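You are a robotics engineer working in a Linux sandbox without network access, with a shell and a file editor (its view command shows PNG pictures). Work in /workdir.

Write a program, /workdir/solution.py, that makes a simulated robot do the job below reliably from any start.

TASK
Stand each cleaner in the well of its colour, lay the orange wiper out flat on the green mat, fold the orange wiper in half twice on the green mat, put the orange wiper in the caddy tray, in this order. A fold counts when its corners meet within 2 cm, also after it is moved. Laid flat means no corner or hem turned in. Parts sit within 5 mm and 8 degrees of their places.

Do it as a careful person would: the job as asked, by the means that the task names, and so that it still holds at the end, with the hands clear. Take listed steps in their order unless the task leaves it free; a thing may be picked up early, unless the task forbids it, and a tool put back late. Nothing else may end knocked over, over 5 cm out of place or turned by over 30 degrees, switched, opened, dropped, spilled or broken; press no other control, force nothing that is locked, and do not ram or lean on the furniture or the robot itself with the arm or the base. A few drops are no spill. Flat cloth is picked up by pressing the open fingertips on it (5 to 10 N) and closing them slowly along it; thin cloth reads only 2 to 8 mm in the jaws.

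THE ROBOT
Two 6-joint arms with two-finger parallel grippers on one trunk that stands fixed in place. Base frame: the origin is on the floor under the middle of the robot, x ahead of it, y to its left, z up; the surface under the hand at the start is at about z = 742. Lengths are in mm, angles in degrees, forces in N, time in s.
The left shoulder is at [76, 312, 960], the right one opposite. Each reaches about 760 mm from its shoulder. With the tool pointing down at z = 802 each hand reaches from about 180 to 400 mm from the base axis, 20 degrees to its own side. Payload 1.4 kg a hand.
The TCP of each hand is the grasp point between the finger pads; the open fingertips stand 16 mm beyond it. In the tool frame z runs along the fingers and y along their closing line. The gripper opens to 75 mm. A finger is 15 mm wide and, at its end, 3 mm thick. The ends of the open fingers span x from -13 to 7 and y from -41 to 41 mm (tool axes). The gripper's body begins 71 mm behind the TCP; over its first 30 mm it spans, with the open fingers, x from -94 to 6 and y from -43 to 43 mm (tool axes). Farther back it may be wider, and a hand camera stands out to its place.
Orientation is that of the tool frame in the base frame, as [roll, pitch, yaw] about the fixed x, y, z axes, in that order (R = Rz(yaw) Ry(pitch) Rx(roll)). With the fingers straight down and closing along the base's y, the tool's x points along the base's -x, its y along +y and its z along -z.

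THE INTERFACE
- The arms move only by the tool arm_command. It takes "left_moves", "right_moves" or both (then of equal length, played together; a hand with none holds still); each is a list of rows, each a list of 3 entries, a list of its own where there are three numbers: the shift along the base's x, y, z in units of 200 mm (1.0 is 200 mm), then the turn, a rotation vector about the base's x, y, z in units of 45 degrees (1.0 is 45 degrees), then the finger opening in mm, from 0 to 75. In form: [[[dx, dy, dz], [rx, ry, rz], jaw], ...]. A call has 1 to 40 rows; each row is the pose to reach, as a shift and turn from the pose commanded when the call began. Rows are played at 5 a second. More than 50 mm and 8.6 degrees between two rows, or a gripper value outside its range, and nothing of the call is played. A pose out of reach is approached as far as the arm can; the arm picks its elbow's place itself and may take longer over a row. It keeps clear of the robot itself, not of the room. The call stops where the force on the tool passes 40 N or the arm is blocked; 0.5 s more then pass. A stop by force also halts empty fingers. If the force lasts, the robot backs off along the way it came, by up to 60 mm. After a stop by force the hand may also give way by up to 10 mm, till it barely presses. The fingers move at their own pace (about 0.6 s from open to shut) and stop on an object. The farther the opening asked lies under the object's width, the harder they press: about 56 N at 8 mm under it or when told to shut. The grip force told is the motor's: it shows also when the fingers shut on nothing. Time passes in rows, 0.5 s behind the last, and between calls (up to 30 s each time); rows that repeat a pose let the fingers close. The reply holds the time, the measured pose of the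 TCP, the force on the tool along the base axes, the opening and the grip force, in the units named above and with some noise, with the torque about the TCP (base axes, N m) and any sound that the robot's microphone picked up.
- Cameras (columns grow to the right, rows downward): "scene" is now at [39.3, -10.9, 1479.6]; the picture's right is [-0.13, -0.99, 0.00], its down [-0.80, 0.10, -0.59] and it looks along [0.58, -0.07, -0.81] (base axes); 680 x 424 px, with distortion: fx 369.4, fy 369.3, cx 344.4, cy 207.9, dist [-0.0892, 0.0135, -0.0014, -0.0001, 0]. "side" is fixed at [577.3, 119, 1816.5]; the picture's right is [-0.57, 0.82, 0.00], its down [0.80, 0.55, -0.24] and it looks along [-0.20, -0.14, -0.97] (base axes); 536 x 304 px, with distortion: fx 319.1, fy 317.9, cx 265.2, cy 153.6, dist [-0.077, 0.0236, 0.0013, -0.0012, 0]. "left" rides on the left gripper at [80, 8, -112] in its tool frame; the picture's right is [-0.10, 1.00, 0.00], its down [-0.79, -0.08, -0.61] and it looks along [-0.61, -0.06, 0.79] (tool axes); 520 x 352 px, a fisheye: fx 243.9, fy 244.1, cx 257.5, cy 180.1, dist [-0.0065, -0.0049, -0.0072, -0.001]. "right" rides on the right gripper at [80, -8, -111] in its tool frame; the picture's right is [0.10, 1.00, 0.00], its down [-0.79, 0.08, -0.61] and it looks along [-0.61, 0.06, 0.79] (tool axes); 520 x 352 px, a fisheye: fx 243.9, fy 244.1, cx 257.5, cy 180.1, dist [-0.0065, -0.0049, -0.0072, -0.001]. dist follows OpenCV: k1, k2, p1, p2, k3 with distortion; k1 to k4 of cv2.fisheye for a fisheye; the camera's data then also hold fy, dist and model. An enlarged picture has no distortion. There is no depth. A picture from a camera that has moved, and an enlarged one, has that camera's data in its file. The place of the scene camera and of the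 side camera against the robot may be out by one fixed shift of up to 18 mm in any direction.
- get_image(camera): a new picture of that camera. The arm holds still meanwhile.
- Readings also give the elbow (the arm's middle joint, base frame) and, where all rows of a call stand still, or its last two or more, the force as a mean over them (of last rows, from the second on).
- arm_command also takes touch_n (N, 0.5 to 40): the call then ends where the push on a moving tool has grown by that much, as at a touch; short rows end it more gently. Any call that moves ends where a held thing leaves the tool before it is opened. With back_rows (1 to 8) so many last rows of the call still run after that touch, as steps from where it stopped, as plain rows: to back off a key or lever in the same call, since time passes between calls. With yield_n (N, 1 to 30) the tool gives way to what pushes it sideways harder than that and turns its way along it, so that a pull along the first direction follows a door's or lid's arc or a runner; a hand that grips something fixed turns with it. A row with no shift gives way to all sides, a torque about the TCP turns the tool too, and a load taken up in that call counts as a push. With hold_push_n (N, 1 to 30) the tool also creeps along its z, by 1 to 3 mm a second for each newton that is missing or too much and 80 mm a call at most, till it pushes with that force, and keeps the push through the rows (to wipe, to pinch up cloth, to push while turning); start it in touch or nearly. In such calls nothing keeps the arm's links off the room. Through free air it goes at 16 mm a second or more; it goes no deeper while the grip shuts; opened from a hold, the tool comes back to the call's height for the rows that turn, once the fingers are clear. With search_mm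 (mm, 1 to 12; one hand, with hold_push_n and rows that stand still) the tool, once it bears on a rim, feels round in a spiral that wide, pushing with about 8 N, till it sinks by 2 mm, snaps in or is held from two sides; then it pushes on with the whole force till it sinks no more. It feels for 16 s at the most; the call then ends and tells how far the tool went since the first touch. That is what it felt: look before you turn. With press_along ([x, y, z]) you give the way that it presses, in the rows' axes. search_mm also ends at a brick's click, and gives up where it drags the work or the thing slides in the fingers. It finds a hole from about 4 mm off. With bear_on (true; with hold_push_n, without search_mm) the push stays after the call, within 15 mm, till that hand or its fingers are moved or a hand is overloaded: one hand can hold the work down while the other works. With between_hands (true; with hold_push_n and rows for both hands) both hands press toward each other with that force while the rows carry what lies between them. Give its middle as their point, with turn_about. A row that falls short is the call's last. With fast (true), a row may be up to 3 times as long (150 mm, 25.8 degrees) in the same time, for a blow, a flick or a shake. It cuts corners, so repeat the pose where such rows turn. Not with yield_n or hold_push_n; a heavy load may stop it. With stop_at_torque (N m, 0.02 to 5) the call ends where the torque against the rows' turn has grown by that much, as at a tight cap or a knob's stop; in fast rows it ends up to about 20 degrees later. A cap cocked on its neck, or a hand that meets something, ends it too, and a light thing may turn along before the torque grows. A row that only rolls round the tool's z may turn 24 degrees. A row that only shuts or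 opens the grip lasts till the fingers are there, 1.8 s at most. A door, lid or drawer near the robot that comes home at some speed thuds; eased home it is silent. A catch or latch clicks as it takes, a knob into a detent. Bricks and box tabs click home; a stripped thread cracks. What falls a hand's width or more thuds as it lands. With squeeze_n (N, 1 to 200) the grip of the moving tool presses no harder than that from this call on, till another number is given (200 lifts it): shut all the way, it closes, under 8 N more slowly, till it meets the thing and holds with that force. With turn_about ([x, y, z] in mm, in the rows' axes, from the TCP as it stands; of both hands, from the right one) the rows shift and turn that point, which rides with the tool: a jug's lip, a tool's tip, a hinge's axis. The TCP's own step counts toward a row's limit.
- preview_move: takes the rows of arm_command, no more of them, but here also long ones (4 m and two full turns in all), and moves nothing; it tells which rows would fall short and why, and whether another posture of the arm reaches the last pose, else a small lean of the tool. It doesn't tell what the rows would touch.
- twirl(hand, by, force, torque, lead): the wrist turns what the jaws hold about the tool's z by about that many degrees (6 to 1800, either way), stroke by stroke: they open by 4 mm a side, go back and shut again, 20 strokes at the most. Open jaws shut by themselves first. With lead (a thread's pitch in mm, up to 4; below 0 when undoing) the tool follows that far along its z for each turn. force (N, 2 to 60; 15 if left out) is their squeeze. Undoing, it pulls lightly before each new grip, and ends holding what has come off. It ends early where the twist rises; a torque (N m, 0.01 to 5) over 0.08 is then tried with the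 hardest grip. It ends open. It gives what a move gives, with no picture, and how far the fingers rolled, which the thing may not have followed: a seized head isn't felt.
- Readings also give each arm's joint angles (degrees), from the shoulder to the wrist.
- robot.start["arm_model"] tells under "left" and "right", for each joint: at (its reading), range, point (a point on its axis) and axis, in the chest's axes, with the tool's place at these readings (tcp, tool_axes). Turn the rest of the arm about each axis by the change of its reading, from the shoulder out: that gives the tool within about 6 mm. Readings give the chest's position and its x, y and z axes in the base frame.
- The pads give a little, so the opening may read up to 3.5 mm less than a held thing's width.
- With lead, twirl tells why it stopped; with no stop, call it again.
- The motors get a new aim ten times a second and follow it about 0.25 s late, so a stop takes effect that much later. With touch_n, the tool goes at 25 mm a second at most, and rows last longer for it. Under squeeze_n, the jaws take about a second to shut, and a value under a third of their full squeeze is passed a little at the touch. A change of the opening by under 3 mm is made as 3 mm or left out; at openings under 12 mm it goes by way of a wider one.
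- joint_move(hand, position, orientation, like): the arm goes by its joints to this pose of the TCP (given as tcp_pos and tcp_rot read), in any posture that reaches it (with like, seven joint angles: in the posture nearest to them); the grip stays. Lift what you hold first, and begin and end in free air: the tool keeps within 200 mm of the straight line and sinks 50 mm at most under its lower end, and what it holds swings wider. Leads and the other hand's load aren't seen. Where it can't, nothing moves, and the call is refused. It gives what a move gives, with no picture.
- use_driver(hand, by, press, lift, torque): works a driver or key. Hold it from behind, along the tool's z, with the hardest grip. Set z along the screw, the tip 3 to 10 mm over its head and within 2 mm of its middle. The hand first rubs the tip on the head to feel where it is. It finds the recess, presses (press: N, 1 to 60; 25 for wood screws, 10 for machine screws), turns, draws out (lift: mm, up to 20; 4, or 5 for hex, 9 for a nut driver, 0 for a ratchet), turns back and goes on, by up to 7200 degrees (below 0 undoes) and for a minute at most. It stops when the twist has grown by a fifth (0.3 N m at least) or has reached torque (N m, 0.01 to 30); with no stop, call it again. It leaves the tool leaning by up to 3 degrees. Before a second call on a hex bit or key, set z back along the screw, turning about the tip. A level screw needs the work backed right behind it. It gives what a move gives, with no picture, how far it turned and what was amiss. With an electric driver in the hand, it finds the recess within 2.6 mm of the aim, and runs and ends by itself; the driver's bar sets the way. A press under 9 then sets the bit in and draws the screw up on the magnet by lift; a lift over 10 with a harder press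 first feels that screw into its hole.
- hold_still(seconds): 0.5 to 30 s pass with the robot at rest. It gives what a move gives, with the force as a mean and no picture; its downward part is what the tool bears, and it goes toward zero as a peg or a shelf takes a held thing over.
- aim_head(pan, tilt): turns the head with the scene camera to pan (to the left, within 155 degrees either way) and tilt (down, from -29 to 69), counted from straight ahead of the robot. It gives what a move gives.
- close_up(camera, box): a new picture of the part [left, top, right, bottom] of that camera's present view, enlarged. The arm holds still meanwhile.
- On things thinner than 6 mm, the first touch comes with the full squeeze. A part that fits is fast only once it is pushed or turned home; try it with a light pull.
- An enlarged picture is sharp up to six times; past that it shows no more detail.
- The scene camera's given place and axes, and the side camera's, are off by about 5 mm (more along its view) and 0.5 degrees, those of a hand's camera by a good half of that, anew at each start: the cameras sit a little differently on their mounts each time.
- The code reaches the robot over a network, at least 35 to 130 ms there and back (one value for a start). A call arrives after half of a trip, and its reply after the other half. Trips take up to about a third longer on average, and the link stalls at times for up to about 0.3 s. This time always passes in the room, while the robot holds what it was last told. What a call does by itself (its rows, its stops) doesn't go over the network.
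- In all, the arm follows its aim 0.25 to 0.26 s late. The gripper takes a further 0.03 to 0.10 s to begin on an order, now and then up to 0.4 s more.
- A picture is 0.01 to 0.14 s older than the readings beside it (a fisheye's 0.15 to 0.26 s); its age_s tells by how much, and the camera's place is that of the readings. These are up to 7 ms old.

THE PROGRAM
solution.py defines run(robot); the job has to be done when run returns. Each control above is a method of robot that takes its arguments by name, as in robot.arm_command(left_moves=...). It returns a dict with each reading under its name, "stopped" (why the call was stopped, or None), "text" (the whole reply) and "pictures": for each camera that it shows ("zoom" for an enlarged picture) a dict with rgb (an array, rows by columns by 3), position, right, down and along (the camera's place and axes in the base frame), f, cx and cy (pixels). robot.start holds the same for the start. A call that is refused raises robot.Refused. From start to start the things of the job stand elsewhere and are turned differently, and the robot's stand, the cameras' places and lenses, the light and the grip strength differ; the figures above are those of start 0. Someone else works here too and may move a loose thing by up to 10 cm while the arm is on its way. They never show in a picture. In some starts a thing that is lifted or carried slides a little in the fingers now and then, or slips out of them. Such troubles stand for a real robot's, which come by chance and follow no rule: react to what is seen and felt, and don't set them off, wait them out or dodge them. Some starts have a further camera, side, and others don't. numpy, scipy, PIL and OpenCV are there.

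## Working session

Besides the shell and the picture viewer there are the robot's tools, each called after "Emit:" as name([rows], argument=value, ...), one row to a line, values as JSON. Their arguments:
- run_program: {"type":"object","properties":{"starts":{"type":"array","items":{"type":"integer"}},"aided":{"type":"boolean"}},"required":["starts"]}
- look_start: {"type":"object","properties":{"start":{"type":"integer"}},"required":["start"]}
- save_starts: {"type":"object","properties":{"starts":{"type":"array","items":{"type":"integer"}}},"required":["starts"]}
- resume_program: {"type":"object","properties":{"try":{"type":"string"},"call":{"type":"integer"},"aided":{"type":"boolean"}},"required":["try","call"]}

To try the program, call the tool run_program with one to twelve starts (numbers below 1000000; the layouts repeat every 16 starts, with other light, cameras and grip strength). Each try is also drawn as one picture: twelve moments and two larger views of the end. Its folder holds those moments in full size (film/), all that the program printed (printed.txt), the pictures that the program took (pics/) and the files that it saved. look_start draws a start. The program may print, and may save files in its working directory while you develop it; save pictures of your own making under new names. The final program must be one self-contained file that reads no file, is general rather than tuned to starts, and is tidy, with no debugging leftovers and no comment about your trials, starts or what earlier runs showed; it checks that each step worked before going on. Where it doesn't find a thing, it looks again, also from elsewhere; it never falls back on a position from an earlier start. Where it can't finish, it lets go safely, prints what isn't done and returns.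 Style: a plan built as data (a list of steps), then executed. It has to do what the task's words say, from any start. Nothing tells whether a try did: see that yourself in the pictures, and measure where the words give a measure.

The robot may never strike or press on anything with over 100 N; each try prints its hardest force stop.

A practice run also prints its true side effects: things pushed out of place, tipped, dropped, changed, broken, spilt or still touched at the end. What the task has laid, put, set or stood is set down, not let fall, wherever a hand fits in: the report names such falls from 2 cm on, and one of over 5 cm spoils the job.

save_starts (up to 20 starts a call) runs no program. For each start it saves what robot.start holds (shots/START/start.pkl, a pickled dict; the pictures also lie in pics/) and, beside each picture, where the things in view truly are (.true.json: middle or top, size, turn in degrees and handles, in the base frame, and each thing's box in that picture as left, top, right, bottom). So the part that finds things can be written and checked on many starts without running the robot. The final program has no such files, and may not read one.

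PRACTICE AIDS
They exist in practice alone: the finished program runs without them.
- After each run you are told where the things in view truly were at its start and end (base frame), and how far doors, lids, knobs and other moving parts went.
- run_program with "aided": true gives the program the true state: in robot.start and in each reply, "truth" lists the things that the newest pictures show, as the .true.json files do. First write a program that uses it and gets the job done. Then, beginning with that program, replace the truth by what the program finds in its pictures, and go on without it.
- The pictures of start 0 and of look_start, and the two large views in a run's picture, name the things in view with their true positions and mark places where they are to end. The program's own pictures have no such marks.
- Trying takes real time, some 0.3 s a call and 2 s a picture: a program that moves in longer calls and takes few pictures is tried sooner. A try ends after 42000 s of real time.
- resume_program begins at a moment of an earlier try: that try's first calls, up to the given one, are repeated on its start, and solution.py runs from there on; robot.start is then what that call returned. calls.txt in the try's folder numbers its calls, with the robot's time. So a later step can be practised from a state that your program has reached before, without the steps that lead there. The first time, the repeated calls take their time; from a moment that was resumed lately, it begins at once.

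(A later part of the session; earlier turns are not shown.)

```bash
cd /workdir && cat dev/devtools.py dev/setup.py dev/expV.py dev/expU.py; cat dev/last.sh; cat build.sh
```

```text
# ================================================================ DEV ONLY
import pickle as _pickle, time as _time, os as _os
from PIL import Image as _Image
np.set_printoptions(precision=1, suppress=True, linewidth=200)
_DEV = dict(n=0, rig=None, t0=_time.time(), pics=0)
def LOG(*a):
    rig = _DEV['rig']
    with open('dev.log', 'a') as f:
        print(f"[{_DEV['n']} t{rig.state['t']:.0f}]" if rig else '', *[round(float(x), 1) if isinstance(x, (float, np.floating)) else x for x in a], file=f)
def TRUTH(name):
    return _DEV.setdefault('truth', {}).get(name)
def CLOTH(tag=''):
    t = TRUTH('orange wiper')
    if t: LOG(tag, 'CLOTH', np.array(t['own_corners']).astype(int).tolist(), 'top', t['top_z'], 'open', str(t['lies_open']))
    return t
def HAND(h, tag=''):
    rig = _DEV['rig']; s = rig.state
    LOG(tag, h, 'tip', rig.tip(h), 'az', heading(-leftward(rig.pose(h).rot[:2, 1])), 'lean', np.degrees(np.arcsin(-rig.pose(h).rot[2, 0])), 'F', s[h + '_ft_force'], 'w', s[h + '_width'], s[h + '_gripper_force'])
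def SHOT(pic, tag, marks=(), lines=(), extra=None):
    _os.makedirs('my', exist_ok=True); _DEV['pics'] += 1
    name = f"my/{_DEV['pics']:03d}_{tag}"
    im = np.ascontiguousarray(pic.rgb.copy())
    for l in lines:
        cv2.polylines(im, [np.int32(pic.pixels(l).round())], False, (0, 255, 255), 1)
    for m in marks:
        cv2.drawMarker(im, tuple(int(v) for v in pic.pixels(np.asarray(m, float)).round()), (0, 0, 255), cv2.MARKER_CROSS, 9, 1)
    _Image.fromarray(im).save(name + '.jpg', quality=88)
    rig = _DEV['rig']
    _pickle.dump(dict(pic={k: v for k, v in pic.__dict__.items() if k != 'rgb'}, png=cv2.imencode('.png', pic.rgb)[1], truth=dict(_DEV.get('truth', {})), n=_DEV['n'],
                      poses={h: tuple(rig.pose(h)) for h in HANDS}, widths={h: rig.width(h) for h in HANDS}, extra=_plain(extra)), open(name + '.pkl', 'wb'))
def TAG(t): _DEV['tag'] = t
def TC(bench): return np.array(TRUTH('orange wiper')['own_corners']) + vec(bench.mat - TRUTH('green mat')['top'][:2], 0)
def DIST(tag, bench):
    t = TRUTH('orange wiper')
    if not t: return
    c = TC(bench); LOG(tag, 'C', c.round().astype(int).tolist(), 'd', [int(length(c[i] - c[j])) for i, j in ((0, 1), (1, 2), (2, 3), (3, 0), (0, 2), (1, 3))], 'top', t['top_z'], 'open', str(t['lies_open']))
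def SEEN(w, picture, shape):
    tag = _DEV.pop('tag', 'look')
    SHOT(picture, tag, marks=TC(w.bench) if TRUTH('orange wiper') else [], extra=dict(border=shape.points, mat=w.bench.mat, yaw=w.bench.mat_yaw))
    DIST(f'== {tag} {shape.share:.3f}', w.bench)
def PEEK(w, tag, hand): SHOT(w.rig.look(hand), tag); DIST(tag, w.bench); HAND(hand)
def ARCH(w, tag, a, u):
    SHOT(w.rig.look('right'), tag, extra=dict(a=a, u=u)); HAND('right', tag)
    if TRUTH('orange wiper'): LOG('   rel', ((TC(w.bench) - w.rig.tip('right')) @ np.array([vec(u, 0), vec(leftward(u), 0), UP]).T).round().astype(int).tolist(), 'top', _DEV['top'])
def FLAPS(w, a, u):
    if TRUTH('orange wiper'): _DEV['top'] = (TC(w.bench)[:, :2] - a) @ leftward(u) > 0; LOG('flaps', (TC(w.bench)[:, :2] - a) @ leftward(u))
def EDGE(): return 3 + 3 * (START % 2)
def LIMIT(w):
    if w.rig.state['t'] > _DEV.get('limit', 1e9): raise RuntimeError('time limit')
def _plain(x):
    if isinstance(x, dict): return {k: _plain(v) for k, v in x.items()}
    if isinstance(x, (list, tuple)): return [_plain(v) for v in x]
    if isinstance(x, Picture): return _plain(x.__dict__)
    return x
def KEEP(name, data): _pickle.dump(_plain(data), open(name + '.pkl', 'wb'))
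START = int(_os.getcwd().split('start')[-1].split('_')[0]) if 'start' in _os.getcwd() else 0
_call = Rig.call
def _devcall(self, control, **k):
    _DEV['rig'] = self
    for t in self.state.get('truth', []): _DEV.setdefault('truth', {})[t['name']] = t
    r = _call(self, control, **k); _DEV['n'] += 1
    for t in r.get('truth', []): _DEV.setdefault('truth', {})[t['name']] = t
    if r.get('stopped'): LOG('  stop:', r['stopped'][:150])
    known = ('t:', 'left_', 'right_', 'left joints allow', 'right joints allow', 'chest', 'head pan', 'taken', 'stopped', 'stops so far')
    odd = [l for l in r['text'].split('\n') if l and not l.startswith(known) and 'it has an f' not in l]
    if odd: LOG('  text:', ' | '.join(odd)[:300])
    return r
Rig.call = _devcall
def MARK(spots):
    import glob
    f = sorted(glob.glob('my/*.pkl'))[-1]; d = _pickle.load(open(f, 'rb')); d['extra']['spots'] = [np.array(s) for s in spots]; _pickle.dump(d, open(f, 'wb'))
def ERR(bench, cleaner, rod):
    t = TRUTH(cleaner.name); m = TRUTH('green mat')
    if not (t and m and rod): return ''
    return f"err {rod.top + rod.axis * cleaner.height / 2 - t['centre'] - vec(bench.mat - m['top'][:2], 0)} tilt {t['tilt']}"
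def DEPTH(): return 44
def JAWS(w, tag):
    DIST(tag, w.bench); LOG('   tips', [w.rig.tip(h) for h in HANDS], [w.rig.width(h) for h in HANDS])
    if _DEV.get('jaws'): SHOT(w.rig.look_at('right', w.rig.tip('right') + 80 * np.vstack([np.eye(3), -np.eye(3)])), 'j' + tag)
def ALONG(shape=None):
    if shape: _DEV['along'] = 48 if START % 2 and shape.share > .8 else 32
    return _DEV['along']
_play = Rig.play
def _devplay(self, tracks, jaws=None, **options):
    bench = _DEV.get('bench')
    if bench:
        for h, track in tracks.items():
            c = min((self.arms[h].clearance(q, gripper_points(self.jaw[h]), [t]), k, tip_of(q).round().tolist()) for q in map(self.arms[h].true, track[::-2]) for k, t in bench.things.items() if 'shoulder' not in k)
            if c[0] < 14: LOG('  near', h, *c)
    return _play(self, tracks, jaws, **options)
Rig.play = _devplay
def CORNERS(w, place, u):
    if TRUTH('orange wiper'): return ((TC(w.bench) - at_height(place, MAT_Z)) @ np.array([vec(u, 0), vec(leftward(u), 0), UP]).T).round().astype(int).tolist()
def JAWS(w, tag):
    if _DEV.get('jaws'): SHOT(w.rig.look('right'), 'j' + tag); DIST(tag, w.bench); LOG('   tips', [w.rig.tip(h) for h in HANDS], [w.rig.width(h) for h in HANDS])
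def SPLAY(): return 8 * (START % 2)
def CURTAIN(w, tag):
    if w.shares[-1] < .5: return
    t = np.array([w.rig.tip(h) for h in HANDS]); m = t.mean(0)
    SHOT(w.rig.look_at('scene', [m + [dx, dy, 0] for dx in (-60, 60) for dy in (-170, 170)] + [at_height(m + [-90 if tag == 'near' else -300, 0, 0], 742)]), 'c' + tag); DIST(tag, w.bench)
    LOG('   dirs', [np.degrees(np.arcsin(w.rig.pose(h).rot[:2, 2])).round() for h in HANDS], [round(azimuth_of(w.rig.pose(h))) for h in HANDS], t.round().tolist())
def BEGIN(step):
    n = step.action.__name__
    if _DEV['rig'] and _DEV['rig'].state['t'] > _DEV.get('limit', 1e9) and n == 'spread': raise Trouble('time limit')
    if n == 'fold_once': LOG('FLAT')
    _DEV['after'] = dict(fold_once='half', fold_again='quarter').get(n)
def SEEN(w, picture, shape):
    tag = _DEV.pop('tag', 'look')
    if _DEV.get('after'): TAG(_DEV.pop('after'))
    SHOT(picture, tag, marks=TC(w.bench) if TRUTH('orange wiper') else [], extra=dict(border=shape.points, mat=w.bench.mat, yaw=w.bench.mat_yaw))
    DIST(f'== {tag} {shape.share:.3f}', w.bench)
    if tag in ('half', 'quarter'):
        q = shape.quad(w.FIRST if tag == 'half' else w.SECOND)
        for k in ((0, 3) if tag == 'half' else (0,)): SHOT(w.rig.look_at('scene', at_height(q[k] + 45 * toward(np.arange(4) * 90), 745)), tag + f'_zoom{k}', extra=dict(q=q, mat=w.bench.mat))
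CFG = dict(way=1, inset=16, opening=56, roll=4, over=1.2)
def WAY(): return CFG['way']
def VIEW(w, tag): SHOT(w.rig.look_at('scene', at_height(vec(385, w.bench.mat[1] - 70) + 170 * toward(np.arange(4) * 90), 750)), tag)

def furnish(bench):
    for name, (ahead, left, half, top) in bench.NEIGHBOURS.items(): bench.things[name] = Block(bench.on_mat(ahead, left), 0, half, TABLE_Z, top)
    for c in CLEANERS: bench.things['seat ' + c.name] = Post(bench.on_mat(64, 327 + c.seat), c.radius, 744 + c.height)
    bench.things.pop('caddy', None); bench.tray = bench.on_mat(-66, 325), 0
    for name, (ahead, left, half, top) in Caddy.PARTS.items(): bench.things[name] = Block(bench.on_mat(64 + ahead, 327 + left), 0, half, TABLE_Z, top)

def setup(robot):
    rig = Rig(robot); bench = Bench(rig); w = Wiper(bench)
    if 'green mat' not in _DEV.get('truth', {}):
        for t in robot.start.get('truth', []): _DEV.setdefault('truth', {})[t['name']] = t
    bench.park(*HANDS); bench.find_mat(); LOG('mat', bench.mat, bench.mat_yaw, rig.scene_error.pos, TRUTH('green mat')['top'])
    d = bench.mat - TRUTH('green mat')['top'][:2]
    furnish(bench)
    for n in ('contact cleaner can', 'alcohol bottle', 'swab tube', 'grease pen'):
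        t = TRUTH(n)
        if t: bench.things[n] = Post(vec(t['centre'][:2]) + d, t['size'][0] / 2, t['foot_top_z'][1])
    for h in HANDS: bench.true_arm(h)
    save(rig, bench)
    return rig, bench, w

def save(rig, bench):
    _pickle.dump(dict(errors={h: rig.arms[h].errors for h in HANDS}, scene=tuple(rig.scene_error), mat=bench.mat, yaw=bench.mat_yaw, things={k: (type(v).__name__, tuple(v)) for k, v in bench.things.items()}, truth=_DEV['truth']), open('state.pkl', 'wb'))

def restore(robot, folder):
    for cam in ('scene', 'left', 'right'):
        r = robot.get_image(camera=cam); robot.start.setdefault('pictures', {})[cam] = r['pictures'][cam]
        robot.start.update({k: v for k, v in r.items() if k != 'pictures'})
    rig = Rig(robot); bench = Bench(rig); w = Wiper(bench); s = _pickle.load(open(folder + '/state.pkl', 'rb'))
    for h in HANDS: rig.arms[h].errors = s['errors'][h]
    rig.scene_error = Pose(*s['scene']); bench.mat, bench.mat_yaw = s['mat'], s['yaw']; _DEV['truth'] = s['truth']; _DEV['rig'] = rig
    bench.things = {k: globals()[n](*v) for k, (n, v) in s['things'].items()}; furnish(bench)
    return rig, bench, w

def run(robot):
    try: run2(robot)
    except Trouble as e:
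        LOG('TROUBLE', e)
        for h in HANDS: HAND(h, 'end')
    except Exception:
        import traceback; LOG('CRASH', traceback.format_exc()); print('CRASH')

def run2(robot):
    rig, bench, _ = restore(robot, f'/workdir/runs/059_start{START}'); w = Folder(bench)
    w.fold_once(); TAG('half'); w.is_half()
    w.fold_again(); TAG('quarter'); w.is_quarter()

def run2(robot):
    rig, bench, _ = setup(robot); _DEV['limit'] = rig.state['t'] + 560
    steps = plan(rig)[4:]; steps[0].action.__self__.bench = bench
    LOG('LEFT', [s.name for s in execute(steps)])
#!/bin/bash
cd /workdir; R=$(ls -d runs/* | tail -1); echo $R; cut -c1-190 $R/dev.log | grep -v "flaps\|== look"; rm -f v/m.png; python mont.py v/m.png ${1:-4} ${2:-0.6} $(ls $R/my/*.jpg | grep -v "${3:-look}")
#!/bin/bash
# ./build.sh [extra files appended]  -> solution.py ; also dev/sol.py (sources only, importable)
cd /workdir; cat src/*.py > dev/sol.py; cat src/*.py "$@" > solution.py; python3 -c "import ast;ast.parse(open('solution.py').read())"
```

```bash
cd /workdir && cat src/20_rig.py src/40_bench.py
```

```text
# ------------------------------------------------------- cameras and motion

class Picture:
    """A picture together with the place and lens of its camera."""

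    def __init__(self, data):
        self.rgb = data["rgb"]
        self.pos = np.array(data["position"], float)
        axes = np.array([data["right"], data["down"], data["along"]], float).T
        self.rot = Rotation.from_matrix(axes).as_matrix()
        self.lens = np.array([[data["f"], 0, data["cx"]], [0, data.get("fy", data["f"]), data["cy"]], [0, 0, 1.0]])
        self.dist = np.array(data["dist"], float) if "dist" in data else np.zeros(5)
        self.fisheye = data.get("model") == "fisheye"
        self.size = vec(self.rgb.shape[1], self.rgb.shape[0])

    def pixels(self, points):
        x, y, z = np.moveaxis((np.asarray(points, float) - self.pos) @ self.rot, -1, 0)
        if self.fisheye:
            off = np.maximum(np.hypot(x, y), 1e-9)
            angle = np.minimum(np.arctan2(off, z), 1.3)
            scale = angle * np.polyval(vec(self.dist[::-1], 1), angle ** 2) / off
            x, y = x * scale, y * scale
        else:
            k1, k2, p1, p2, k3 = self.dist
            x, y = x / np.maximum(z, 1e-3), y / np.maximum(z, 1e-3)
            r2 = x * x + y * y
            scale = np.polyval([k3, k2, k1, 1], np.minimum(r2, 2.5))
            x, y = (x * scale + 2 * p1 * x * y + p2 * (r2 + 2 * x * x),
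                    y * scale + 2 * p2 * x * y + p1 * (r2 + 2 * y * y))
        return np.stack([x, y], axis=-1) * self.lens.diagonal()[:2] + self.lens[:2, 2]

    def rays(self, pixels):
        pixels = np.asarray(pixels, float)
        flat = pixels.reshape(-1, 1, 2)
        if not len(flat):
            return np.zeros((0, 3))
        if self.fisheye:
            plane = cv2.fisheye.undistortPoints(flat, self.lens, self.dist)
        else:
            plane = cv2.undistortPointsIter(flat, self.lens, self.dist, None, None, (3, 20, 1e-6))
        return unit(at_height(plane.reshape(pixels.shape), 1.0)) @ self.rot.T

    def places(self, pixels, z):
        """Where the rays through these pixels come down to height z."""
        return strike(self.pos, self.rays(pixels), z)

    def inside(self, pixels, margin=0):
        return np.all((pixels >= margin) & (pixels <= self.size - 1 - margin), axis=-1)


def strike(origin, rays, z):
    return origin[:2] + rays[..., :2] * ((z - origin[2]) / np.minimum(rays[..., 2], -1e-3))[..., None]


def sample(image, pixels):
    """Interpolated values of an image at any array of pixel places."""
    if image.ndim == 3:
        return np.stack([sample(image[..., k], pixels) for k in range(image.shape[2])], axis=-1)
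    return ndimage.map_coordinates(image, [pixels[..., 1], pixels[..., 0]], np.float32, order=1, mode="nearest")


class Rig:
    """The robot, with the corrections found for its arms and its scene camera."""

    def __init__(self, robot):
        self.robot = robot
        self.state = dict(robot.start)
        self.arms = {hand: Arm(hand) for hand in HANDS}
        self.jaw = {hand: min(75.0, self.width(hand)) for hand in HANDS}
        self.scene_error = Pose(np.zeros(3), np.eye(3))
        self.lenses = dict(robot.start["pictures"])
        self.mounts = {hand: self.mount(hand, Picture(self.lenses[hand])) for hand in HANDS}

    def call(self, control, **arguments):
        try:
            reply = getattr(self.robot, control)(**arguments)
        except self.robot.Refused as refusal:
            raise Trouble(f"{control} was refused: {refusal}") from None
        self.state.update(reply)
        return reply

    def reading(self, hand):
        return Pose(vec(self.state[hand + "_tcp_pos"]),
                    Rotation.from_euler("xyz", self.state[hand + "_tcp_rot"], degrees=True).as_matrix())

    def pose(self, hand):
        return self.arms[hand].true(self.reading(hand))

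    def tip(self, hand):
        return tip_of(self.pose(hand))

    def width(self, hand):
        return self.state[hand + "_width"]

    def mount(self, hand, picture):
        read = self.reading(hand)
        return Pose((picture.pos - read.pos) @ read.rot, read.rot.T @ picture.rot)

    def placed(self, camera, data):
        picture = Picture(data)
        if camera == "scene":
            picture.pos, picture.rot = picture.pos + self.scene_error.pos, self.scene_error.rot @ picture.rot
        else:
            picture.pos, picture.rot = self.arms[camera].camera(self.reading(camera), self.mount(camera, picture))
        return picture

    def look(self, camera):
        self.lenses[camera] = self.call("get_image", camera=camera)["pictures"][camera]
        return self.placed(camera, self.lenses[camera])

    def view(self, camera):
        """The geometry of a camera's whole view as it is now, without a new picture."""
        picture = self.placed(camera, self.lenses[camera])
        if camera != "scene":
            picture.pos, picture.rot = self.arms[camera].camera(self.reading(camera), self.mounts[camera])
        return picture

    def look_at(self, camera, points):
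        """An enlarged picture that takes in these points."""
        view = self.view(camera)
        pixels = np.clip(view.pixels(points).reshape(-1, 2), 0, view.size)
        middle = (pixels.min(axis=0) + pixels.max(axis=0)) / 2
        half = np.minimum(np.maximum(np.ptp(pixels, axis=0) / 2 + 2, view.size / 12), view.size / 2)
        middle = np.clip(middle, half, view.size - half)
        box = [int(edge) for edge in vec(middle - half, middle + half)]
        return self.placed(camera, self.call("close_up", camera=camera, box=box)["pictures"]["zoom"])

    def wait(self, seconds):
        self.call("hold_still", seconds=seconds)

    def play(self, tracks, jaws=None, **options):
        """Play one reading a row for each hand in tracks; tell why the motion stopped, if it did."""
        count = len(next(iter(tracks.values())))
        openings = {hand: np.broadcast_to((jaws or {}).get(hand, self.jaw[hand]), count) for hand in tracks}
        origins, done = {hand: self.reading(hand) for hand in tracks}, 0
        while done < count:
            rows = {hand: np.array([[(pose.pos - origins[hand].pos) / 200, turn_between(origins[hand].rot, pose.rot) / 45]
                                    for pose in track[done:done + 40]]) for hand, track in tracks.items()}
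            # A call holds 40 rows at most, and its turn is kept well under half a circle.
            take = min(np.argmax(np.append(length(part[:, 1]) > 2.2, True)) for part in rows.values())
            stopped = self.call("arm_command", **options, **{
                hand + "_moves": [row.tolist() + [float(jaw)] for row, jaw in zip(part[:take], openings[hand][done:])]
                for hand, part in rows.items()})["stopped"]
            done += take
            origins = {hand: track[done - 1] for hand, track in tracks.items()}
            self.jaw.update({hand: float(openings[hand][done - 1]) for hand in tracks})
            if stopped:
                return stopped
            for hand, goal in origins.items():
                if "hold_push_n" not in options and length(self.reading(hand).pos - goal.pos) > 38:
                    return f"the {hand} hand fell short"
        return None

    def try_move(self, routes, step=44.0, jaws=None, **options):
        """Lead the hands through their waypoints together, at up to step mm a row; tell why they stopped early."""
        routes = {hand: [self.reading(hand)] + [self.arms[hand].told(pose) for pose in
                                                (route if isinstance(route, list) else [route])]
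                  for hand, route in routes.items()}
        legs = np.max([[max(length(b.pos - a.pos) / step, length(turn_between(a.rot, b.rot)) / 7.4, 1e-3)
                        for a, b in zip(route, route[1:])] for route in routes.values()], axis=0)
        ends = np.cumsum(vec(0, legs))
        pace = np.ones(int(np.ceil(ends[-1])) + (1 if ends[-1] > 2 else 0))
        pace[[0, -1]] = 0.5 if ends[-1] > 2 else 1.0
        marks = np.interp(np.cumsum(pace) / pace.sum() * ends[-1], ends, np.arange(len(ends)))
        leg = np.minimum(marks.astype(int), len(legs) - 1)
        tracks = {hand: [between(route[k], route[k + 1], mark - k) for k, mark in zip(leg, marks)]
                  for hand, route in routes.items()}
        return self.play(tracks, jaws, **options)

    def move(self, routes, step=44.0, jaws=None, **options):
        stopped = self.try_move(routes, step, jaws, **options)
        if stopped:
            raise Trouble(f"a move ended early: {stopped}")

    def nudge(self, hand, pose):
        """Make a short move and let the hand come to rest."""
        start, goal = self.reading(hand), self.arms[hand].told(pose)
        count = 1 + int(max(length(goal.pos - start.pos) / 8, length(turn_between(start.rot, goal.rot)) / 4))
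        stopped = self.play({hand: [between(start, goal, (k + 1) / count) for k in range(count)] + [goal]})
        if stopped:
            raise Trouble(f"a move ended early: {stopped}")

    def settle(self, poses, within=1.5):
        """Correct the hands till they rest at these poses."""
        for _ in range(4):
            if max(length(tip_of(pose) - self.tip(hand)) for hand, pose in poses.items()) < within:
                return
            self.move(poses, step=15)

    def stand(self, jaws, **options):
        """Play rows that stand still; jaws holds each hand's openings, one a row."""
        return self.play({hand: [self.reading(hand)] * len(row) for hand, row in jaws.items()}, jaws, **options)


# ---------------------------------------------------------------- the bench

class Bench:
    """What is known about the things on the table, and safe ways among them."""

    TILTS = [at_height(tilt * toward(way), 0) for tilt in (0, 5, 10, 15, 21, 28, 35, 42, 50, 58, 66, 75, 85)
             for way in np.arange(0, 360, 20 if tilt else 360)]
    SWIVELS = np.outer((-70, -50, -35, -20, -10, 0, 10, 20, 35, 50, 70), UP)
    BENDS = (turn(TILTS)[:, None] @ turn(SWIVELS)).reshape(-1, 3, 3)
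    BEND_TURNS = turn_between(np.eye(3), BENDS)
    BEND_COST = np.hypot(length(TILTS)[:, None], 1.3 * length(SWIVELS)).ravel()

    # Other people's things, from the middle of the mat: how far ahead and to the left, half the size, and the top.
    NEIGHBOURS = {"test box": (315, 890, (150, 400), 850), "contactor": (315, 960, (170, 400), 925),
                  "test chart": (350, 890, (110, 400), 1400), "shirts": (14, -800, (135, 405), 825)}

    def __init__(self, rig):
        self.rig = rig
        self.mat, self.mat_yaw, self.tray = None, 0.0, None
        self.things, self.untrue = dict(ROBOT_BODY), list(HANDS)

    def on_mat(self, ahead, left):
        axis = toward(self.mat_yaw)
        return self.mat + np.multiply.outer(ahead, axis) + np.multiply.outer(left, leftward(axis))

    def obstacles(self, but=()):
        return [thing for name, thing in self.things.items() if name not in but]

    def cheapest(self, hand, poses, cost, body, walls=(), gap=12.0, after=None):
        """Of an array of poses, the one of least cost and risk that leaves a gap from body to everything, or None.

        The gap has to be there also on the way from the pose before."""
        order, best = np.argsort(cost)[:np.isfinite(cost).sum()], (np.inf, None)
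        for part in np.split(order, np.arange(8, len(order), 48)):
            if not len(part) or cost[part[0]] >= best[0]:
                break
            some = Pose(poses.pos[part], poses.rot[part])
            way = [some] if after is None else [between(after, some, share) for share in (0.3, 0.55, 0.8, 1)]
            arm = self.rig.arms[hand]
            clear = np.min([arm.clearance(pose, body, self.obstacles()) for pose in way], axis=0)
            least = np.min([clear, clearance(some, body[body[:, 2] < -35], [TABLE])]
                           + [arm.clearance(some, body, [wall]) for wall in walls], axis=0)
            total = np.where(least > gap, cost[part] + 1.5 * np.maximum(26 - clear, 0), np.inf)
            if total.min() < best[0]:
                best = total.min(), Pose(*(field[np.argmin(total)] for field in some))
        return best[1]

    def aloft(self, hand, tip, rot, room=9.0, walls=(), opening=20, after=None, stiffness=(0, 0, 0)):
        """A pose with the fingertips at a point, turned from rot, and from the pose before, as little as can be.

        stiffness adds to the cost of turning about each of the tool's axes."""
        poses = tip_pose(tip, self.BENDS @ rot)
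        cost = (self.BEND_COST + 15 * np.maximum(room - self.rig.arms[hand].room(poses), 0)
                + abs(self.BEND_TURNS @ rot) @ stiffness)
        if after is not None:
            cost = cost + 0.7 * length(turn_between(after.rot, poses.rot))
        cost[cost > cost.min() + 120] = np.inf
        choice = functools.partial(self.cheapest, hand, poses, cost, gripper_points(opening))
        pose = choice(walls, 12, after) or choice(walls, 4, after) or choice((), 4, after) or choice((), 8)
        if pose is None:
            raise Trouble(f"the {hand} hand has no room at {np.round(tip)}")
        return pose

    def risk(self, arm, poses, body, but):
        """How little room each of an array of poses leaves to the things on the table."""
        return np.maximum(28 - arm.clearance(poses, body, self.obstacles(but)), 0) ** 2

    def way_up(self, hand, pose, height, body, but):
        """The pose at a height to which a straight way from this pose is the safest, and its risk."""
        arm, rise = self.rig.arms[hand], height - tip_of(pose)[2]
        if rise <= 0:
            return pose, 0.0
        shifts = at_height([back * toward(arm.bearing(pose.pos) + 180 + swerve) for swerve in (0, -45, 45)
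                            for back in (0, 30, 60, 100, 140, 190, 240, -40, -80)], rise)
        ways = Pose(pose.pos + shifts[:, None] * np.linspace(0.125, 1, 8)[:, None], pose.rot)
        reached = arm.room(ways).min(axis=1) > min(arm.room(pose), 5) - 1
        if not reached.any():
            return self.aloft(hand, at_height(tip_of(pose), height), pose.rot, 4), 300.0
        risk = (self.risk(arm, Pose(ways.pos[reached], pose.rot), body, but).sum(axis=1)
                + 0.3 * length(shifts[reached, :2]))
        return shifted(pose, shifts[reached][np.argmin(risk)]), risk.min()

    def route(self, hand, goal, load=(), but=()):
        """Waypoints that lead up, across and down to the goal, clear of everything."""
        arm, now = self.rig.arms[hand], self.rig.pose(hand)
        body = np.vstack([gripper_points(60), *load])
        best = np.inf, None
        for height in range(820, 1011, 20):
            (first, up), (last, down) = (self.way_up(hand, pose, height, body, but) for pose in (now, goal))
            for draw in (0, 35, 70, 115, 170):
                across = arm.swing_to(first, last, draw)
                way = stacked(across[:-1])
                lacks = np.maximum([30 - clearance(way, body, [TABLE]), 5 * (3 - arm.room(way))], 0) ** 2
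                risk = 2 * (self.risk(arm, way, body, but).sum() + lacks.sum()) + up + down + height - 820 + draw / 2
                if risk < best[0]:
                    best = risk, [first] + across + [goal]
                if best[0] <= height - 800 + draw / 2:
                    break
            if best[0] <= height - 800:
                break
        return best[1]

    def travel(self, goals, jaws=None):
        """Bring the hands to their goals, one after the other."""
        rig = self.rig
        for hand, goal in goals.items():
            other, things = rig.pose(OTHER[hand]), self.things
            self.things = {**things, **dict(enumerate(rig.arms[OTHER[hand]].limbs(other))),
                           "other hand": Cloud(placed(other, gripper_points(rig.jaw[OTHER[hand]])))}
            route, self.things = self.route(hand, goal), things
            rig.move({hand: route}, jaws=jaws)

    def park(self, *hands):
        """Raise the hands and draw them aside, out of the scene camera's way."""
        self.travel({hand: Pose(vec(300, 490 * SIDE[hand], 960), tool(0, 0)) for hand in hands})

    def stand_back(self):
        self.park(*HANDS)

    def find_mat(self):
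        """Turn the head to the mat, find its place and level the scene camera on it."""
        rig = self.rig
        self.stand_back()
        picture = Picture(rig.lenses["scene"])
        for pan in (None, 0, -35, 35):
            if pan is not None:
                rig.call("aim_head", pan=pan, tilt=58)
                picture = rig.look("scene")
            border = mat_border(picture)
            if len(border) > 100:
                break
        else:
            raise Trouble("the green mat is not to be seen")
        rough = np.median(picture.places(border, MAT_Z), axis=0)
        rig.call("aim_head", pan=float(heading(rough + [100, 100])), tilt=58)
        picture = rig.look("scene")
        rays = picture.rays(mat_border(picture))
        centre, _, yaw = cv2.minAreaRect(np.float32(strike(picture.pos, rays, MAT_Z)))

        def misses(x):
            return mat_misfit(picture.pos + UP * x[3], rays @ turn(vec(x[4:], 0)).T, x[:2], x[2])

        x = robust_fit(misses, vec(centre, wrap(yaw, 90), 0, 0, 0), (20, 1.5), lambda x: vec(x[3] / 30, x[4:] * 3))
        if np.median(abs(misses(x))) > 1.5:
            raise Trouble("the green mat does not have the outline it should")
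        self.mat, self.mat_yaw = x[:2], x[2]
        rig.scene_error = Pose(UP * x[3], turn(vec(x[4:], 0)))
        for name, (ahead, left, half, top) in self.NEIGHBOURS.items():
            self.things[name] = Block(self.on_mat(ahead, left), self.mat_yaw, half, TABLE_Z, top)

    def true_arm(self, hand):
        """Find how far a hand lies from its readings, by its camera's views of the mat and of its own fingers."""
        rig, arm, views, brightness = self.rig, self.rig.arms[hand], [], 0
        for swerve, lean, height in ((55, 25, 930), (35, -5, 990), (5, 32, 935), (-10, 0, 930),
                                     (-35, 25, 990), (-60, 0, 950)):
            azimuth = arm.bearing(self.mat) + swerve * SIDE[hand]
            back = min((height - 640) * np.tan(np.radians(lean + 24)) - 90, 160)
            spot = self.mat - back * toward(azimuth)
            spot[0] = np.clip(spot[0], 270 + lean, 450)
            self.travel({hand: self.aloft(hand, at_height(spot, height), tool(azimuth, lean))}, {hand: 75})
            picture = Picture(rig.call("get_image", camera=hand)["pictures"][hand])
            brightness = np.maximum(brightness, picture.rgb.max(axis=-1))
            border = mat_border(picture)[::3]
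            if len(border) > 40:
                views.append((rig.reading(hand), rig.mount(hand, picture), picture.rays(border) @ picture.rot))
        if len(views) < 3:
            raise Trouble(f"the {hand} hand's camera does not show the mat")
        picture.pos, picture.rot = mount = rig.mount(hand, picture)
        ends = np.array([vec(5, side * (rig.width(hand) / 2 + 2.5), 16) for side in (-1, 1)])
        seen = np.array([finger_end(brightness, near) for near in picture.pixels(ends)])
        KEEP('calib_' + hand, dict(views=views, brightness=brightness, picture=picture.__dict__, ends=ends, seen=seen, mat=self.mat, yaw=self.mat_yaw))

        def misses(x):
            arm.errors = Arm.USUAL_ERRORS + x * Arm.ERROR_SPREAD
            cameras = [(arm.camera(read, mount), rays) for read, mount, rays in views]
            return vec(*[mat_misfit(eye.pos, rays @ eye.rot.T, self.mat, self.mat_yaw) for eye, rays in cameras])

        def prior(x):
            errors = x * Arm.ERROR_SPREAD
            picture.pos, picture.rot = mount.pos + errors[14:], turn(errors[11:14]) @ mount.rot
            return vec(x, (picture.pixels(ends) - seen).ravel() / 0.7)

        x = robust_fit(misses, np.zeros(len(Arm.ERROR_SPREAD)), (60, 15, 4), prior, weight=1 / 12)
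        LOG(hand, len(views), 'errors', x, np.median(abs(misses(x))))
        if np.median(abs(misses(x))) > 4:
            raise Trouble(f"the {hand} hand's pictures do not agree with its readings")
        self.park(hand)

    def true_arms(self):
        for hand in list(self.untrue):
            self.true_arm(hand)
            self.untrue.remove(hand)
```

```bash
cd /workdir && cat src/70_spread.py; cut -c1-220 runs/060_start77/dev.log; cat dev/hq.py dev/L.py
```

```text
class Spreader(Wiper):
    """Opening the crumpled wiper and laying it out flat."""

    HEM = (0, 2.5, 1.5)  # a held hem bends over the fingertips, but buckles if the hand leans or swivels

    def __init__(self, bench):
        super().__init__(bench)
        self.last_held, self.shares, self.mishaps, self.top_only, self.stroked = [], [0.0], 0, False, True

    def target(self):
        """The place on the mat for the flat wiper, where both hands can work on it."""
        y = self.bench.mat[1]
        return vec(np.interp(y, (-245, -150), (384, 392)), np.clip(-110, y - 25, y + 33))

    def drag(self, shape):
        """Lift the wiper by one end and draw it across the mat, so that a corner trails behind."""
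        rig, (_, y) = self.rig, self.bench.mat
        free = (np.min([length(shape.points - place) for place in self.last_held], axis=0) if self.last_held
                else length(shape.points - shape.middle) - 0.5 * np.maximum(shape.points[:, 0] - shape.middle[0], 0))
        k = np.argmax(free + 0.3 * np.clip(shape.bend, 0, 90) - 2 * np.maximum(215 - shape.points[:, 0], 0)
                      - 2 * np.maximum(shape.points[:, 1] - y - 170, 0))
        hold = Hold(shape[k] + (45 if shape.turning(5)[k] > 50 else 22) * shape.inward(k), heading(shape.inward(k)) - 90, 60)
        if not self.pinch(self.stances({"right": hold})):
            self.last_held = [hold.spot]
            raise Trouble("the fingers have missed the wiper")
        way = 1 if len(self.last_held) == 1 and self.last_held[0][1] < y - 200 else -1
        lane = y - 75 + (np.clip(-130 - y, 0, 80) if way < 0 else 0)
        path = [at_height(rig.tip("right"), 950)] + [vec(345, lane + way * along, MAT_Z + height) for along, height in
                                                     ((-245, 420), (-135, 365), (232, 40), (245, 18))]
        legs = [{"right": Pose(tip, tool(azimuth_of(rig.pose("right")), 0))} for tip in path]
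        self.lead(legs[:2], 36)
        self.lead(legs[2:], 36)
        self.last_held = [rig.tip("right")[:2]]
        self.let_go(["right"])

    def hold_at(self, shape, k, end, way):
        """How to take, at point k, the stretch of the outline that runs from there one way to another point."""
        square, play, bend = heading(shape[end] - shape[k]) + 90 * way, 10 if shape.share > 0.62 else 25, shape.bend[k]
        k += way * (16 if bend > 40 else 12 if bend < -10 else 0)
        inward = square + np.clip(wrap(heading(shape[k + 16 * way] - shape[k]) + 90 * way - square), -play, play)
        if self.top_only and bend < 115:
            return Hold(shape[k] + 34 * toward(inward), inward - 90, 25, 52, sweep=1)
        spot = shape[k] + 14 * toward(inward)
        return Hold(spot + [np.clip(240 - spot[0], 0, 16), 0], inward - 90, play, 52, sweep=1, roll=3)

    def hems(self, shape):
        """Stretches of the outline that may be one hem, as worth, first point, last point and way; the best first."""
        def freedom(k):
            return min([240] + [length(shape[k] - place) for place in self.last_held])

        found = []
        for (k, flaw), way in itertools.product(shape.corners(), (1, -1)):
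            end, worth = shape.straight_from(k, way)
            skew = abs(wrap(heading(shape[end] - shape[k]) - 90, 180))
            found.append((0.3 * worth + 0.22 * freedom(k) + 0.12 * freedom(end) - flaw - 0.15 * skew, k, end, way))
        if shape.share > 0.62:
            ends = shape.ends(0)
            sides = shape[np.roll(ends, -1)] - shape[ends]
            for k, end, side, opposite in zip(ends, np.roll(ends, -1), sides, np.roll(sides, 2, axis=0)):
                found.append((length(side - opposite) / 2 - 0.2 * abs(wrap(heading(side) + 90))
                              + 0.5 * min(max(freedom(k), freedom(end)), 180), k, end, 1))
        return sorted(found, reverse=True)

    def pair(self, shape):
        """Stances at both ends of a hem that the hands can get at squarely, or None."""
        best = 45, None
        for worth, k, end, way in self.hems(shape):
            holds = dict(zip(HANDS, sorted([self.hold_at(shape, k, end, way), self.hold_at(shape, end, k, -way)],
                                           key=lambda hold: -hold.spot @ toward(115))))
            left, span = holds["left"], holds["right"].spot - holds["left"].spot
            way = 1 if toward(left.azimuth) @ span > 0 else -1
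            holds["left"] = left._replace(azimuth=left.azimuth + 90 - 90 * way, sweep=way, period=360)
            if worth > best[0] and length(span) > 95:
                with contextlib.suppress(Trouble):
                    stances = self.stances(holds)
                    worth -= sum(0.6 * max(abs(wrap(azimuth_of(stances[hand].pose) - hold.azimuth, hold.period)) - hold.play, 0)
                                 for hand, hold in holds.items())
                    if worth > best[0]:
                        best = worth, stances
        if best[1]: LOG('PAIR', best[0]); MARK([tip_of(s.pose)[:2] for s in best[1].values()])  #dev
        return best[1]

    def stretch(self):
        """Draw the hands apart till the cloth between them is taut; tell how far apart they are then."""
        rig = self.rig
        for rows in (8, 20, 20):
            before = rig.tip("right")
            rig.stand({"right": [0] * rows}, hold_push_n=3, press_along=unit(at_height(before - rig.tip("left"), 0)).tolist())
            gap = length(rig.tip("right") - rig.tip("left"))
            LOG('stretch', length(rig.tip("right") - before), 'gap', gap)  #dev
            if not self.holds():
                raise Trouble("the wiper has slipped out of the fingers")
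            if length(rig.tip("right") - before) < 2.2 * rows or gap > 380:
                break
        return gap

    def lay(self, stances):
        """Take the wiper up with both hands, let it hang open and draw it onto the mat, away from the robot."""
        rig, target = self.rig, self.target()
        if not self.pinch(stances):
            raise Trouble("the fingers have missed the wiper")
        span = rig.tip("left") - rig.tip("right")
        azimuths = {hand: azimuth_of(rig.pose(hand)) + wrap(90 - heading(span)) for hand in HANDS}
        leans = {hand: lean_of(rig.pose(hand)) for hand in HANDS}
        square = {"left": -88, "right": 88 if azimuths["right"] > -10 else -88}

        def leg(x, height, tilt=0, over=0.7):
            """A hand that gripped askew has to be askew the other way when the wiper has turned over."""
            y = target[1] + max(100 - gap / 2, 0)
            skews = {hand: over * np.clip(wrap(azimuths[hand] - 90, 180), -30, 30) for hand in HANDS}
            return {hand: Pose(vec(x, y + SIDE[hand] * gap / 2, MAT_Z + height),
                               turn([0, tilt, 0]) @ tool(square[hand] - skews[hand], leans[hand]))
                    for hand in HANDS}

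        def drop():
            return np.hypot(258, max(240 - gap, 0))

        gap = length(span) - 3
        self.lead([{hand: Pose(at_height(rig.tip(hand), MAT_Z + 120), rig.pose(hand).rot) for hand in HANDS},
                   leg(330, drop() + 40, over=0)], 36, self.HEM)
        if gap < WIPER_SIZE - 80:
            gap = self.stretch() - 5
        JAWS(self, 'hang')  #dev
        end = target[0] + (108 if gap < 280 else 60)
        self.lead([leg(205, drop() + 15, over=0)], 25, self.HEM)
        rig.wait(0.8)
        CURTAIN(self, 'near')  #dev
        self.lead([leg(250, drop() - 15, over=0), leg(end - 14, 45, 10), leg(end, 14, 5)], 26, self.HEM)
        CURTAIN(self, 'low')  #dev
        self.last_held = [rig.tip(hand)[:2] for hand in HANDS]
        rig.stand(dict.fromkeys(HANDS, [12, 24]))
        JAWS(self, 'open')  #dev
        self.lead([leg(end + 46, 7, -8), leg(end + 46, 50, -8)], 10)
        JAWS(self, 'ploughed')  #dev
        self.bench.park(*HANDS)
        self.stroked = False

    def strokes(self, shape):
        """A hand and its stance for each blunt corner of a nearly flat wiper."""
        corners, found = shape.quad(0), []
        for corner, least, hands in zip(corners, (11, 4, 4, 11), (HANDS[::-1], HANDS[::-1], HANDS, HANDS)):
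            cut, inward = length(shape.nearest(corner) - corner), unit(corners.mean(axis=0) - corner)
            hold = Hold(corner + 31 * inward, heading(inward) - 90, 12, 74, sweep=1, roll=-1.5)
            if least < cut < 40:
                found += [(hand, stance) for hand in hands if (stance := self.stance(hand, hold))][:1]
        return found

    def stroke(self, hand, stance):
        """Hold the wiper down with one finger, and smooth a corner outward with the other."""
        self.hover({hand: Stance(shifted(stance.pose, 0.86 * stance.shift), 10, 0)}, 16)
        self.press([hand], 5)
        HAND(hand, f'stroke {tip_of(stance.pose) + .86 * stance.shift}')  #dev
        shares = np.minimum(np.arange(1, 11) / 8, 1)
        self.bear({hand: [shifted(self.rig.reading(hand), -0.86 * share * stance.shift) for share in shares]}, 5,
                  {hand: 10 + shares * (stance.opening - 10)})
        PEEK(self, 'stroke', hand)  #dev
        self.raise_hands([hand], 45)
        self.bench.park(hand)

    def is_flat(self):
        """Each pinch leaves a crease, so the corners may be a little blunter after each try at a nearly flat wiper."""
        shape = self.outline()
        corners = shape.quad(0)
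        hems = np.roll(corners, -1, axis=0) - corners
        flaw = max(300 * (0.99 - shape.share), *length(shape.nearest(corners) - corners) + [0, 2, 2, 0])
        LOG('sides', length(hems), 'cuts', length(shape.nearest(corners) - corners), 'flaw', flaw)  #dev
        return (flaw < min(9.5 + sum(share > 0.9 for share in self.shares), 24) and abs(heading(hems[0] - hems[2])) < 15
                and abs(shape.points - self.bench.mat).max() < MAT_SIZE / 2 + 25 and (self.stroked or not self.strokes(shape)))

    def spread(self):
        """Make one move that brings the wiper nearer to lying flat."""
        shape = self.outline()
        strokes = self.strokes(shape) if shape.share > 0.8 and not self.stroked else []
        self.stroked = True
        if strokes:
            TAG('stroke')  #dev
            for hand, stance in strokes:
                self.stroke(hand, stance)
            return
        # A finger that comes from outside takes all layers. Where that got no farther, both come down on the top one.
        self.top_only = not self.top_only and len(self.last_held) == 2 and shape.share < min(self.shares[-1] + 0.05, 0.82)
        LOG('top only', self.top_only)  #dev
        stances = self.last_held and self.mishaps < 2 and self.pair(shape)
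        TAG('lay' if stances else 'drag')  #dev
        self.mishaps += 1
        if stances:
            self.lay(stances)
        else:
            self.drag(shape)
        self.shares.append(shape.share)
        self.mishaps = 0
[1 t158] == look 0.978 C [[239, 10, 742], [527, -8, 757], [529, -295, 749], [239, -283, 743]] d [288, 287, 290, 293, 420, 398] top 757.0 open 0.99
[1 t158] flaps [ 146.6 -141.6 -146.9  143.2]
[5 t169] down [385.7  -7.3 744. ] left tip [386.2  -7.  744.2] az -90.5 lean -10.3 F [-3.9, 2.2, 8.6] w 52.2 0.1
[5 t169] down [ 382.5 -281.   744. ] right tip [ 382.7 -282.4  748.1] az 89.1 lean 4.8 F [-1.0, 0.2, 9.7] w 51.9 0.1
[6 t171]   stop: stopped in row 3 (right hand): the held thing left the tool; the commanded pose is now the measured one
[7 t172]   stop: stopped in row 3 (right hand): the held thing left the tool; the commanded pose is now the measured one
[8 t174]   stop: stopped in row 4 (left hand): the held thing left the tool; the commanded pose is now the measured one
[9 t183] shut left tip [382.6  -2.7 744.8] az -91.2 lean -12.1 F [0.6, -4.8, 11.0] w 2.4 49.1
[9 t183] shut right tip [ 384.8 -284.8  746.8] az 88.8 lean 3.7 F [0.8, 0.9, 9.3] w 2.1 49.2
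[10 t184] NIP [2.1, 2.1]
[11 t184] overhang left [-132.8  134. ] 1.2 true [[-13, -127, 1], [-4, 122, 14], [291, 132, 7], [282, -123, 1]]
[12 t184] overhang right [-137.3  133.7] -3.7 true [[293, 130, 1], [284, -120, 14], [-11, -129, 7], [-1, 125, 1]]
[21 t205] == half 0.505 C [[335, -14, 743], [341, -21, 743], [326, -318, 743], [327, -309, 746]] d [9, 297, 9, 295, 304, 288] top 757.0 open 0.5
[23 t205] half? [150.6 294.1 147.3 300.9] [5.7 1.5 1.8 4. ]
[24 t205] == look 0.505 C [[335, -14, 743], [341, -21, 743], [326, -318, 743], [327, -309, 746]] d [9, 297, 9, 295, 304, 288] top 757.0 open 0.5
[27 t212] down [396.1 -36.5 744. ] right tip [396.4 -35.9 746.9] az -1.9 lean -0.3 F [-2.5, -2.2, 8.5] w 56.1 0.0
[28 t215] shut right tip [401.3 -51.2 750.8] az -3.2 lean 0.4 F [1.4, 3.1, 9.3] w 2.4 57.7
[29 t216] NIP [2.4]
[30 t216] end C [[361, -28, 768], [354, -39, 761], [326, -318, 743], [326, -301, 746]] d [14, 280, 17, 276, 293, 263] top 785.0 open 0.46
[30 t216]  right tip [395.1 -68.  772.4] az -2.3 lean -0.3 F [0.2, 0.6, -1.5] w 2.4 58.2
[32 t218] end C [[362, -65, 813], [371, -69, 796], [326, -318, 743], [326, -301, 746]] d [19, 258, 17, 247, 264, 241] top 821.0 open 0.41
[32 t218]  right tip [ 395.8 -105.   807.4] az -1.7 lean 0.3 F [2.8, 1.2, -0.8] w 2.4 58.4
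[34 t220] end C [[345, -137, 836], [361, -134, 824], [326, -318, 743], [326, -301, 746]] d [20, 204, 17, 188, 204, 187] top 852.0 open 0.33
[34 t220]  right tip [ 391.2 -169.5  827.4] az -1.6 lean -0.2 F [2.9, 1.6, -0.3] w 2.4 58.1
[36 t222] end C [[332, -223, 822], [349, -211, 816], [326, -318, 743], [326, -301, 746]] d [21, 131, 17, 109, 123, 116] top 837.0 open 0.28
[36 t222]  right tip [ 389.5 -237.1  810.1] az -1.7 lean 0.1 F [0.4, 0.5, 1.6] w 2.1 58.0
[38 t224] end C [[328, -269, 780], [336, -271, 776], [326, -318, 743], [326, -302, 746]] d [9, 58, 16, 47, 61, 44] top 807.0 open 0.27
[38 t224]  right tip [ 387.7 -271.2  764. ] az -1.5 lean 0.0 F [-1.7, 1.8, 1.0] w 2.1 58.1
[41 t235] end C [[324, -293, 768], [336, -277, 766], [326, -318, 743], [326, -302, 746]] d [20, 48, 16, 23, 35, 33] top 806.0 open 0.27
[41 t235]  right tip [ 388.1 -271.3  764. ] az -1.6 lean -0.1 F [-2.4, 1.0, 0.4] w 24.3 0.1
[43 t237] end C [[328, -306, 755], [336, -277, 765], [326, -318, 743], [325, -302, 746]] d [31, 47, 16, 10, 17, 33] top 788.0 open 0.28
[43 t237]  right tip [ 386.8 -315.5  755.4] az -1.5 lean -0.1 F [2.1, -0.3, -1.4] w 24.3 0.1
[46 t241] == quarter 0.262 C [[328, -306, 757], [336, -277, 765], [326, -318, 743], [325, -302, 746]] d [31, 47, 16, 12, 18, 33] top 787.0 open 0.28
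[47 t241] quarter? [148.1 147.4 164.2 148.3] [2.  2.8 4.3 4.3]
"""hq.py tag RUN... : vision vs truth for halves / quarters"""
from top import *
rows=[]; tag=sys.argv[1]; F=[]
for run in sys.argv[2:]:
  for f in files(run,tag):
    p,d=load(f); t=d['truth']['orange wiper']
    if 'border' not in (d['extra'] or {}): continue
    s=Outline(d['extra']['border']); q=s.quad(85 if tag=='half' else 20); c=np.array(t['own_corners']); D=np.sort(length(c[:,None]-c)[np.triu_indices(4,1)]); D2=np.sort(length((c[:,None]-c)[...,:2])[np.triu_indices(4,1)])
    e=D[1] if tag=='half' else D[-1]
    rows.append((e,f,f"{run} {name(f):14s} {D[:2].round() if tag=='half' else (round(e),round(D2[-1]))} share {s.share:.3f} sides {length(np.roll(q,-1,0)-q).round().astype(int)} cuts {length(s.nearest(q)-q).round().astype(int)} diag {length(q[:2]-q[2:]).round().astype(int)} top {t['top_z']}"))
rows.sort()
for _,_,r in rows: print(r)
grid([topview(f,250,185 if tag=='half' else 125) for _,f,_ in rows],6)
import sys,glob,pickle,os; sys.path[:0]=['/workdir/dev']
from sol import *
import sol
np.set_printoptions(precision=1,suppress=True,linewidth=200)
for n in 'LOG MARK SHOT DIST HAND PEEK ARCH FLAPS JAWS KEEP'.split(): setattr(sol,n,lambda *a,**k:0)
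def load(f):
    d=pickle.load(open(f,'rb')); p=Picture.__new__(Picture); p.__dict__.update(d['pic']); p.rgb=cv2.imdecode(d['png'],1); return p,d
```

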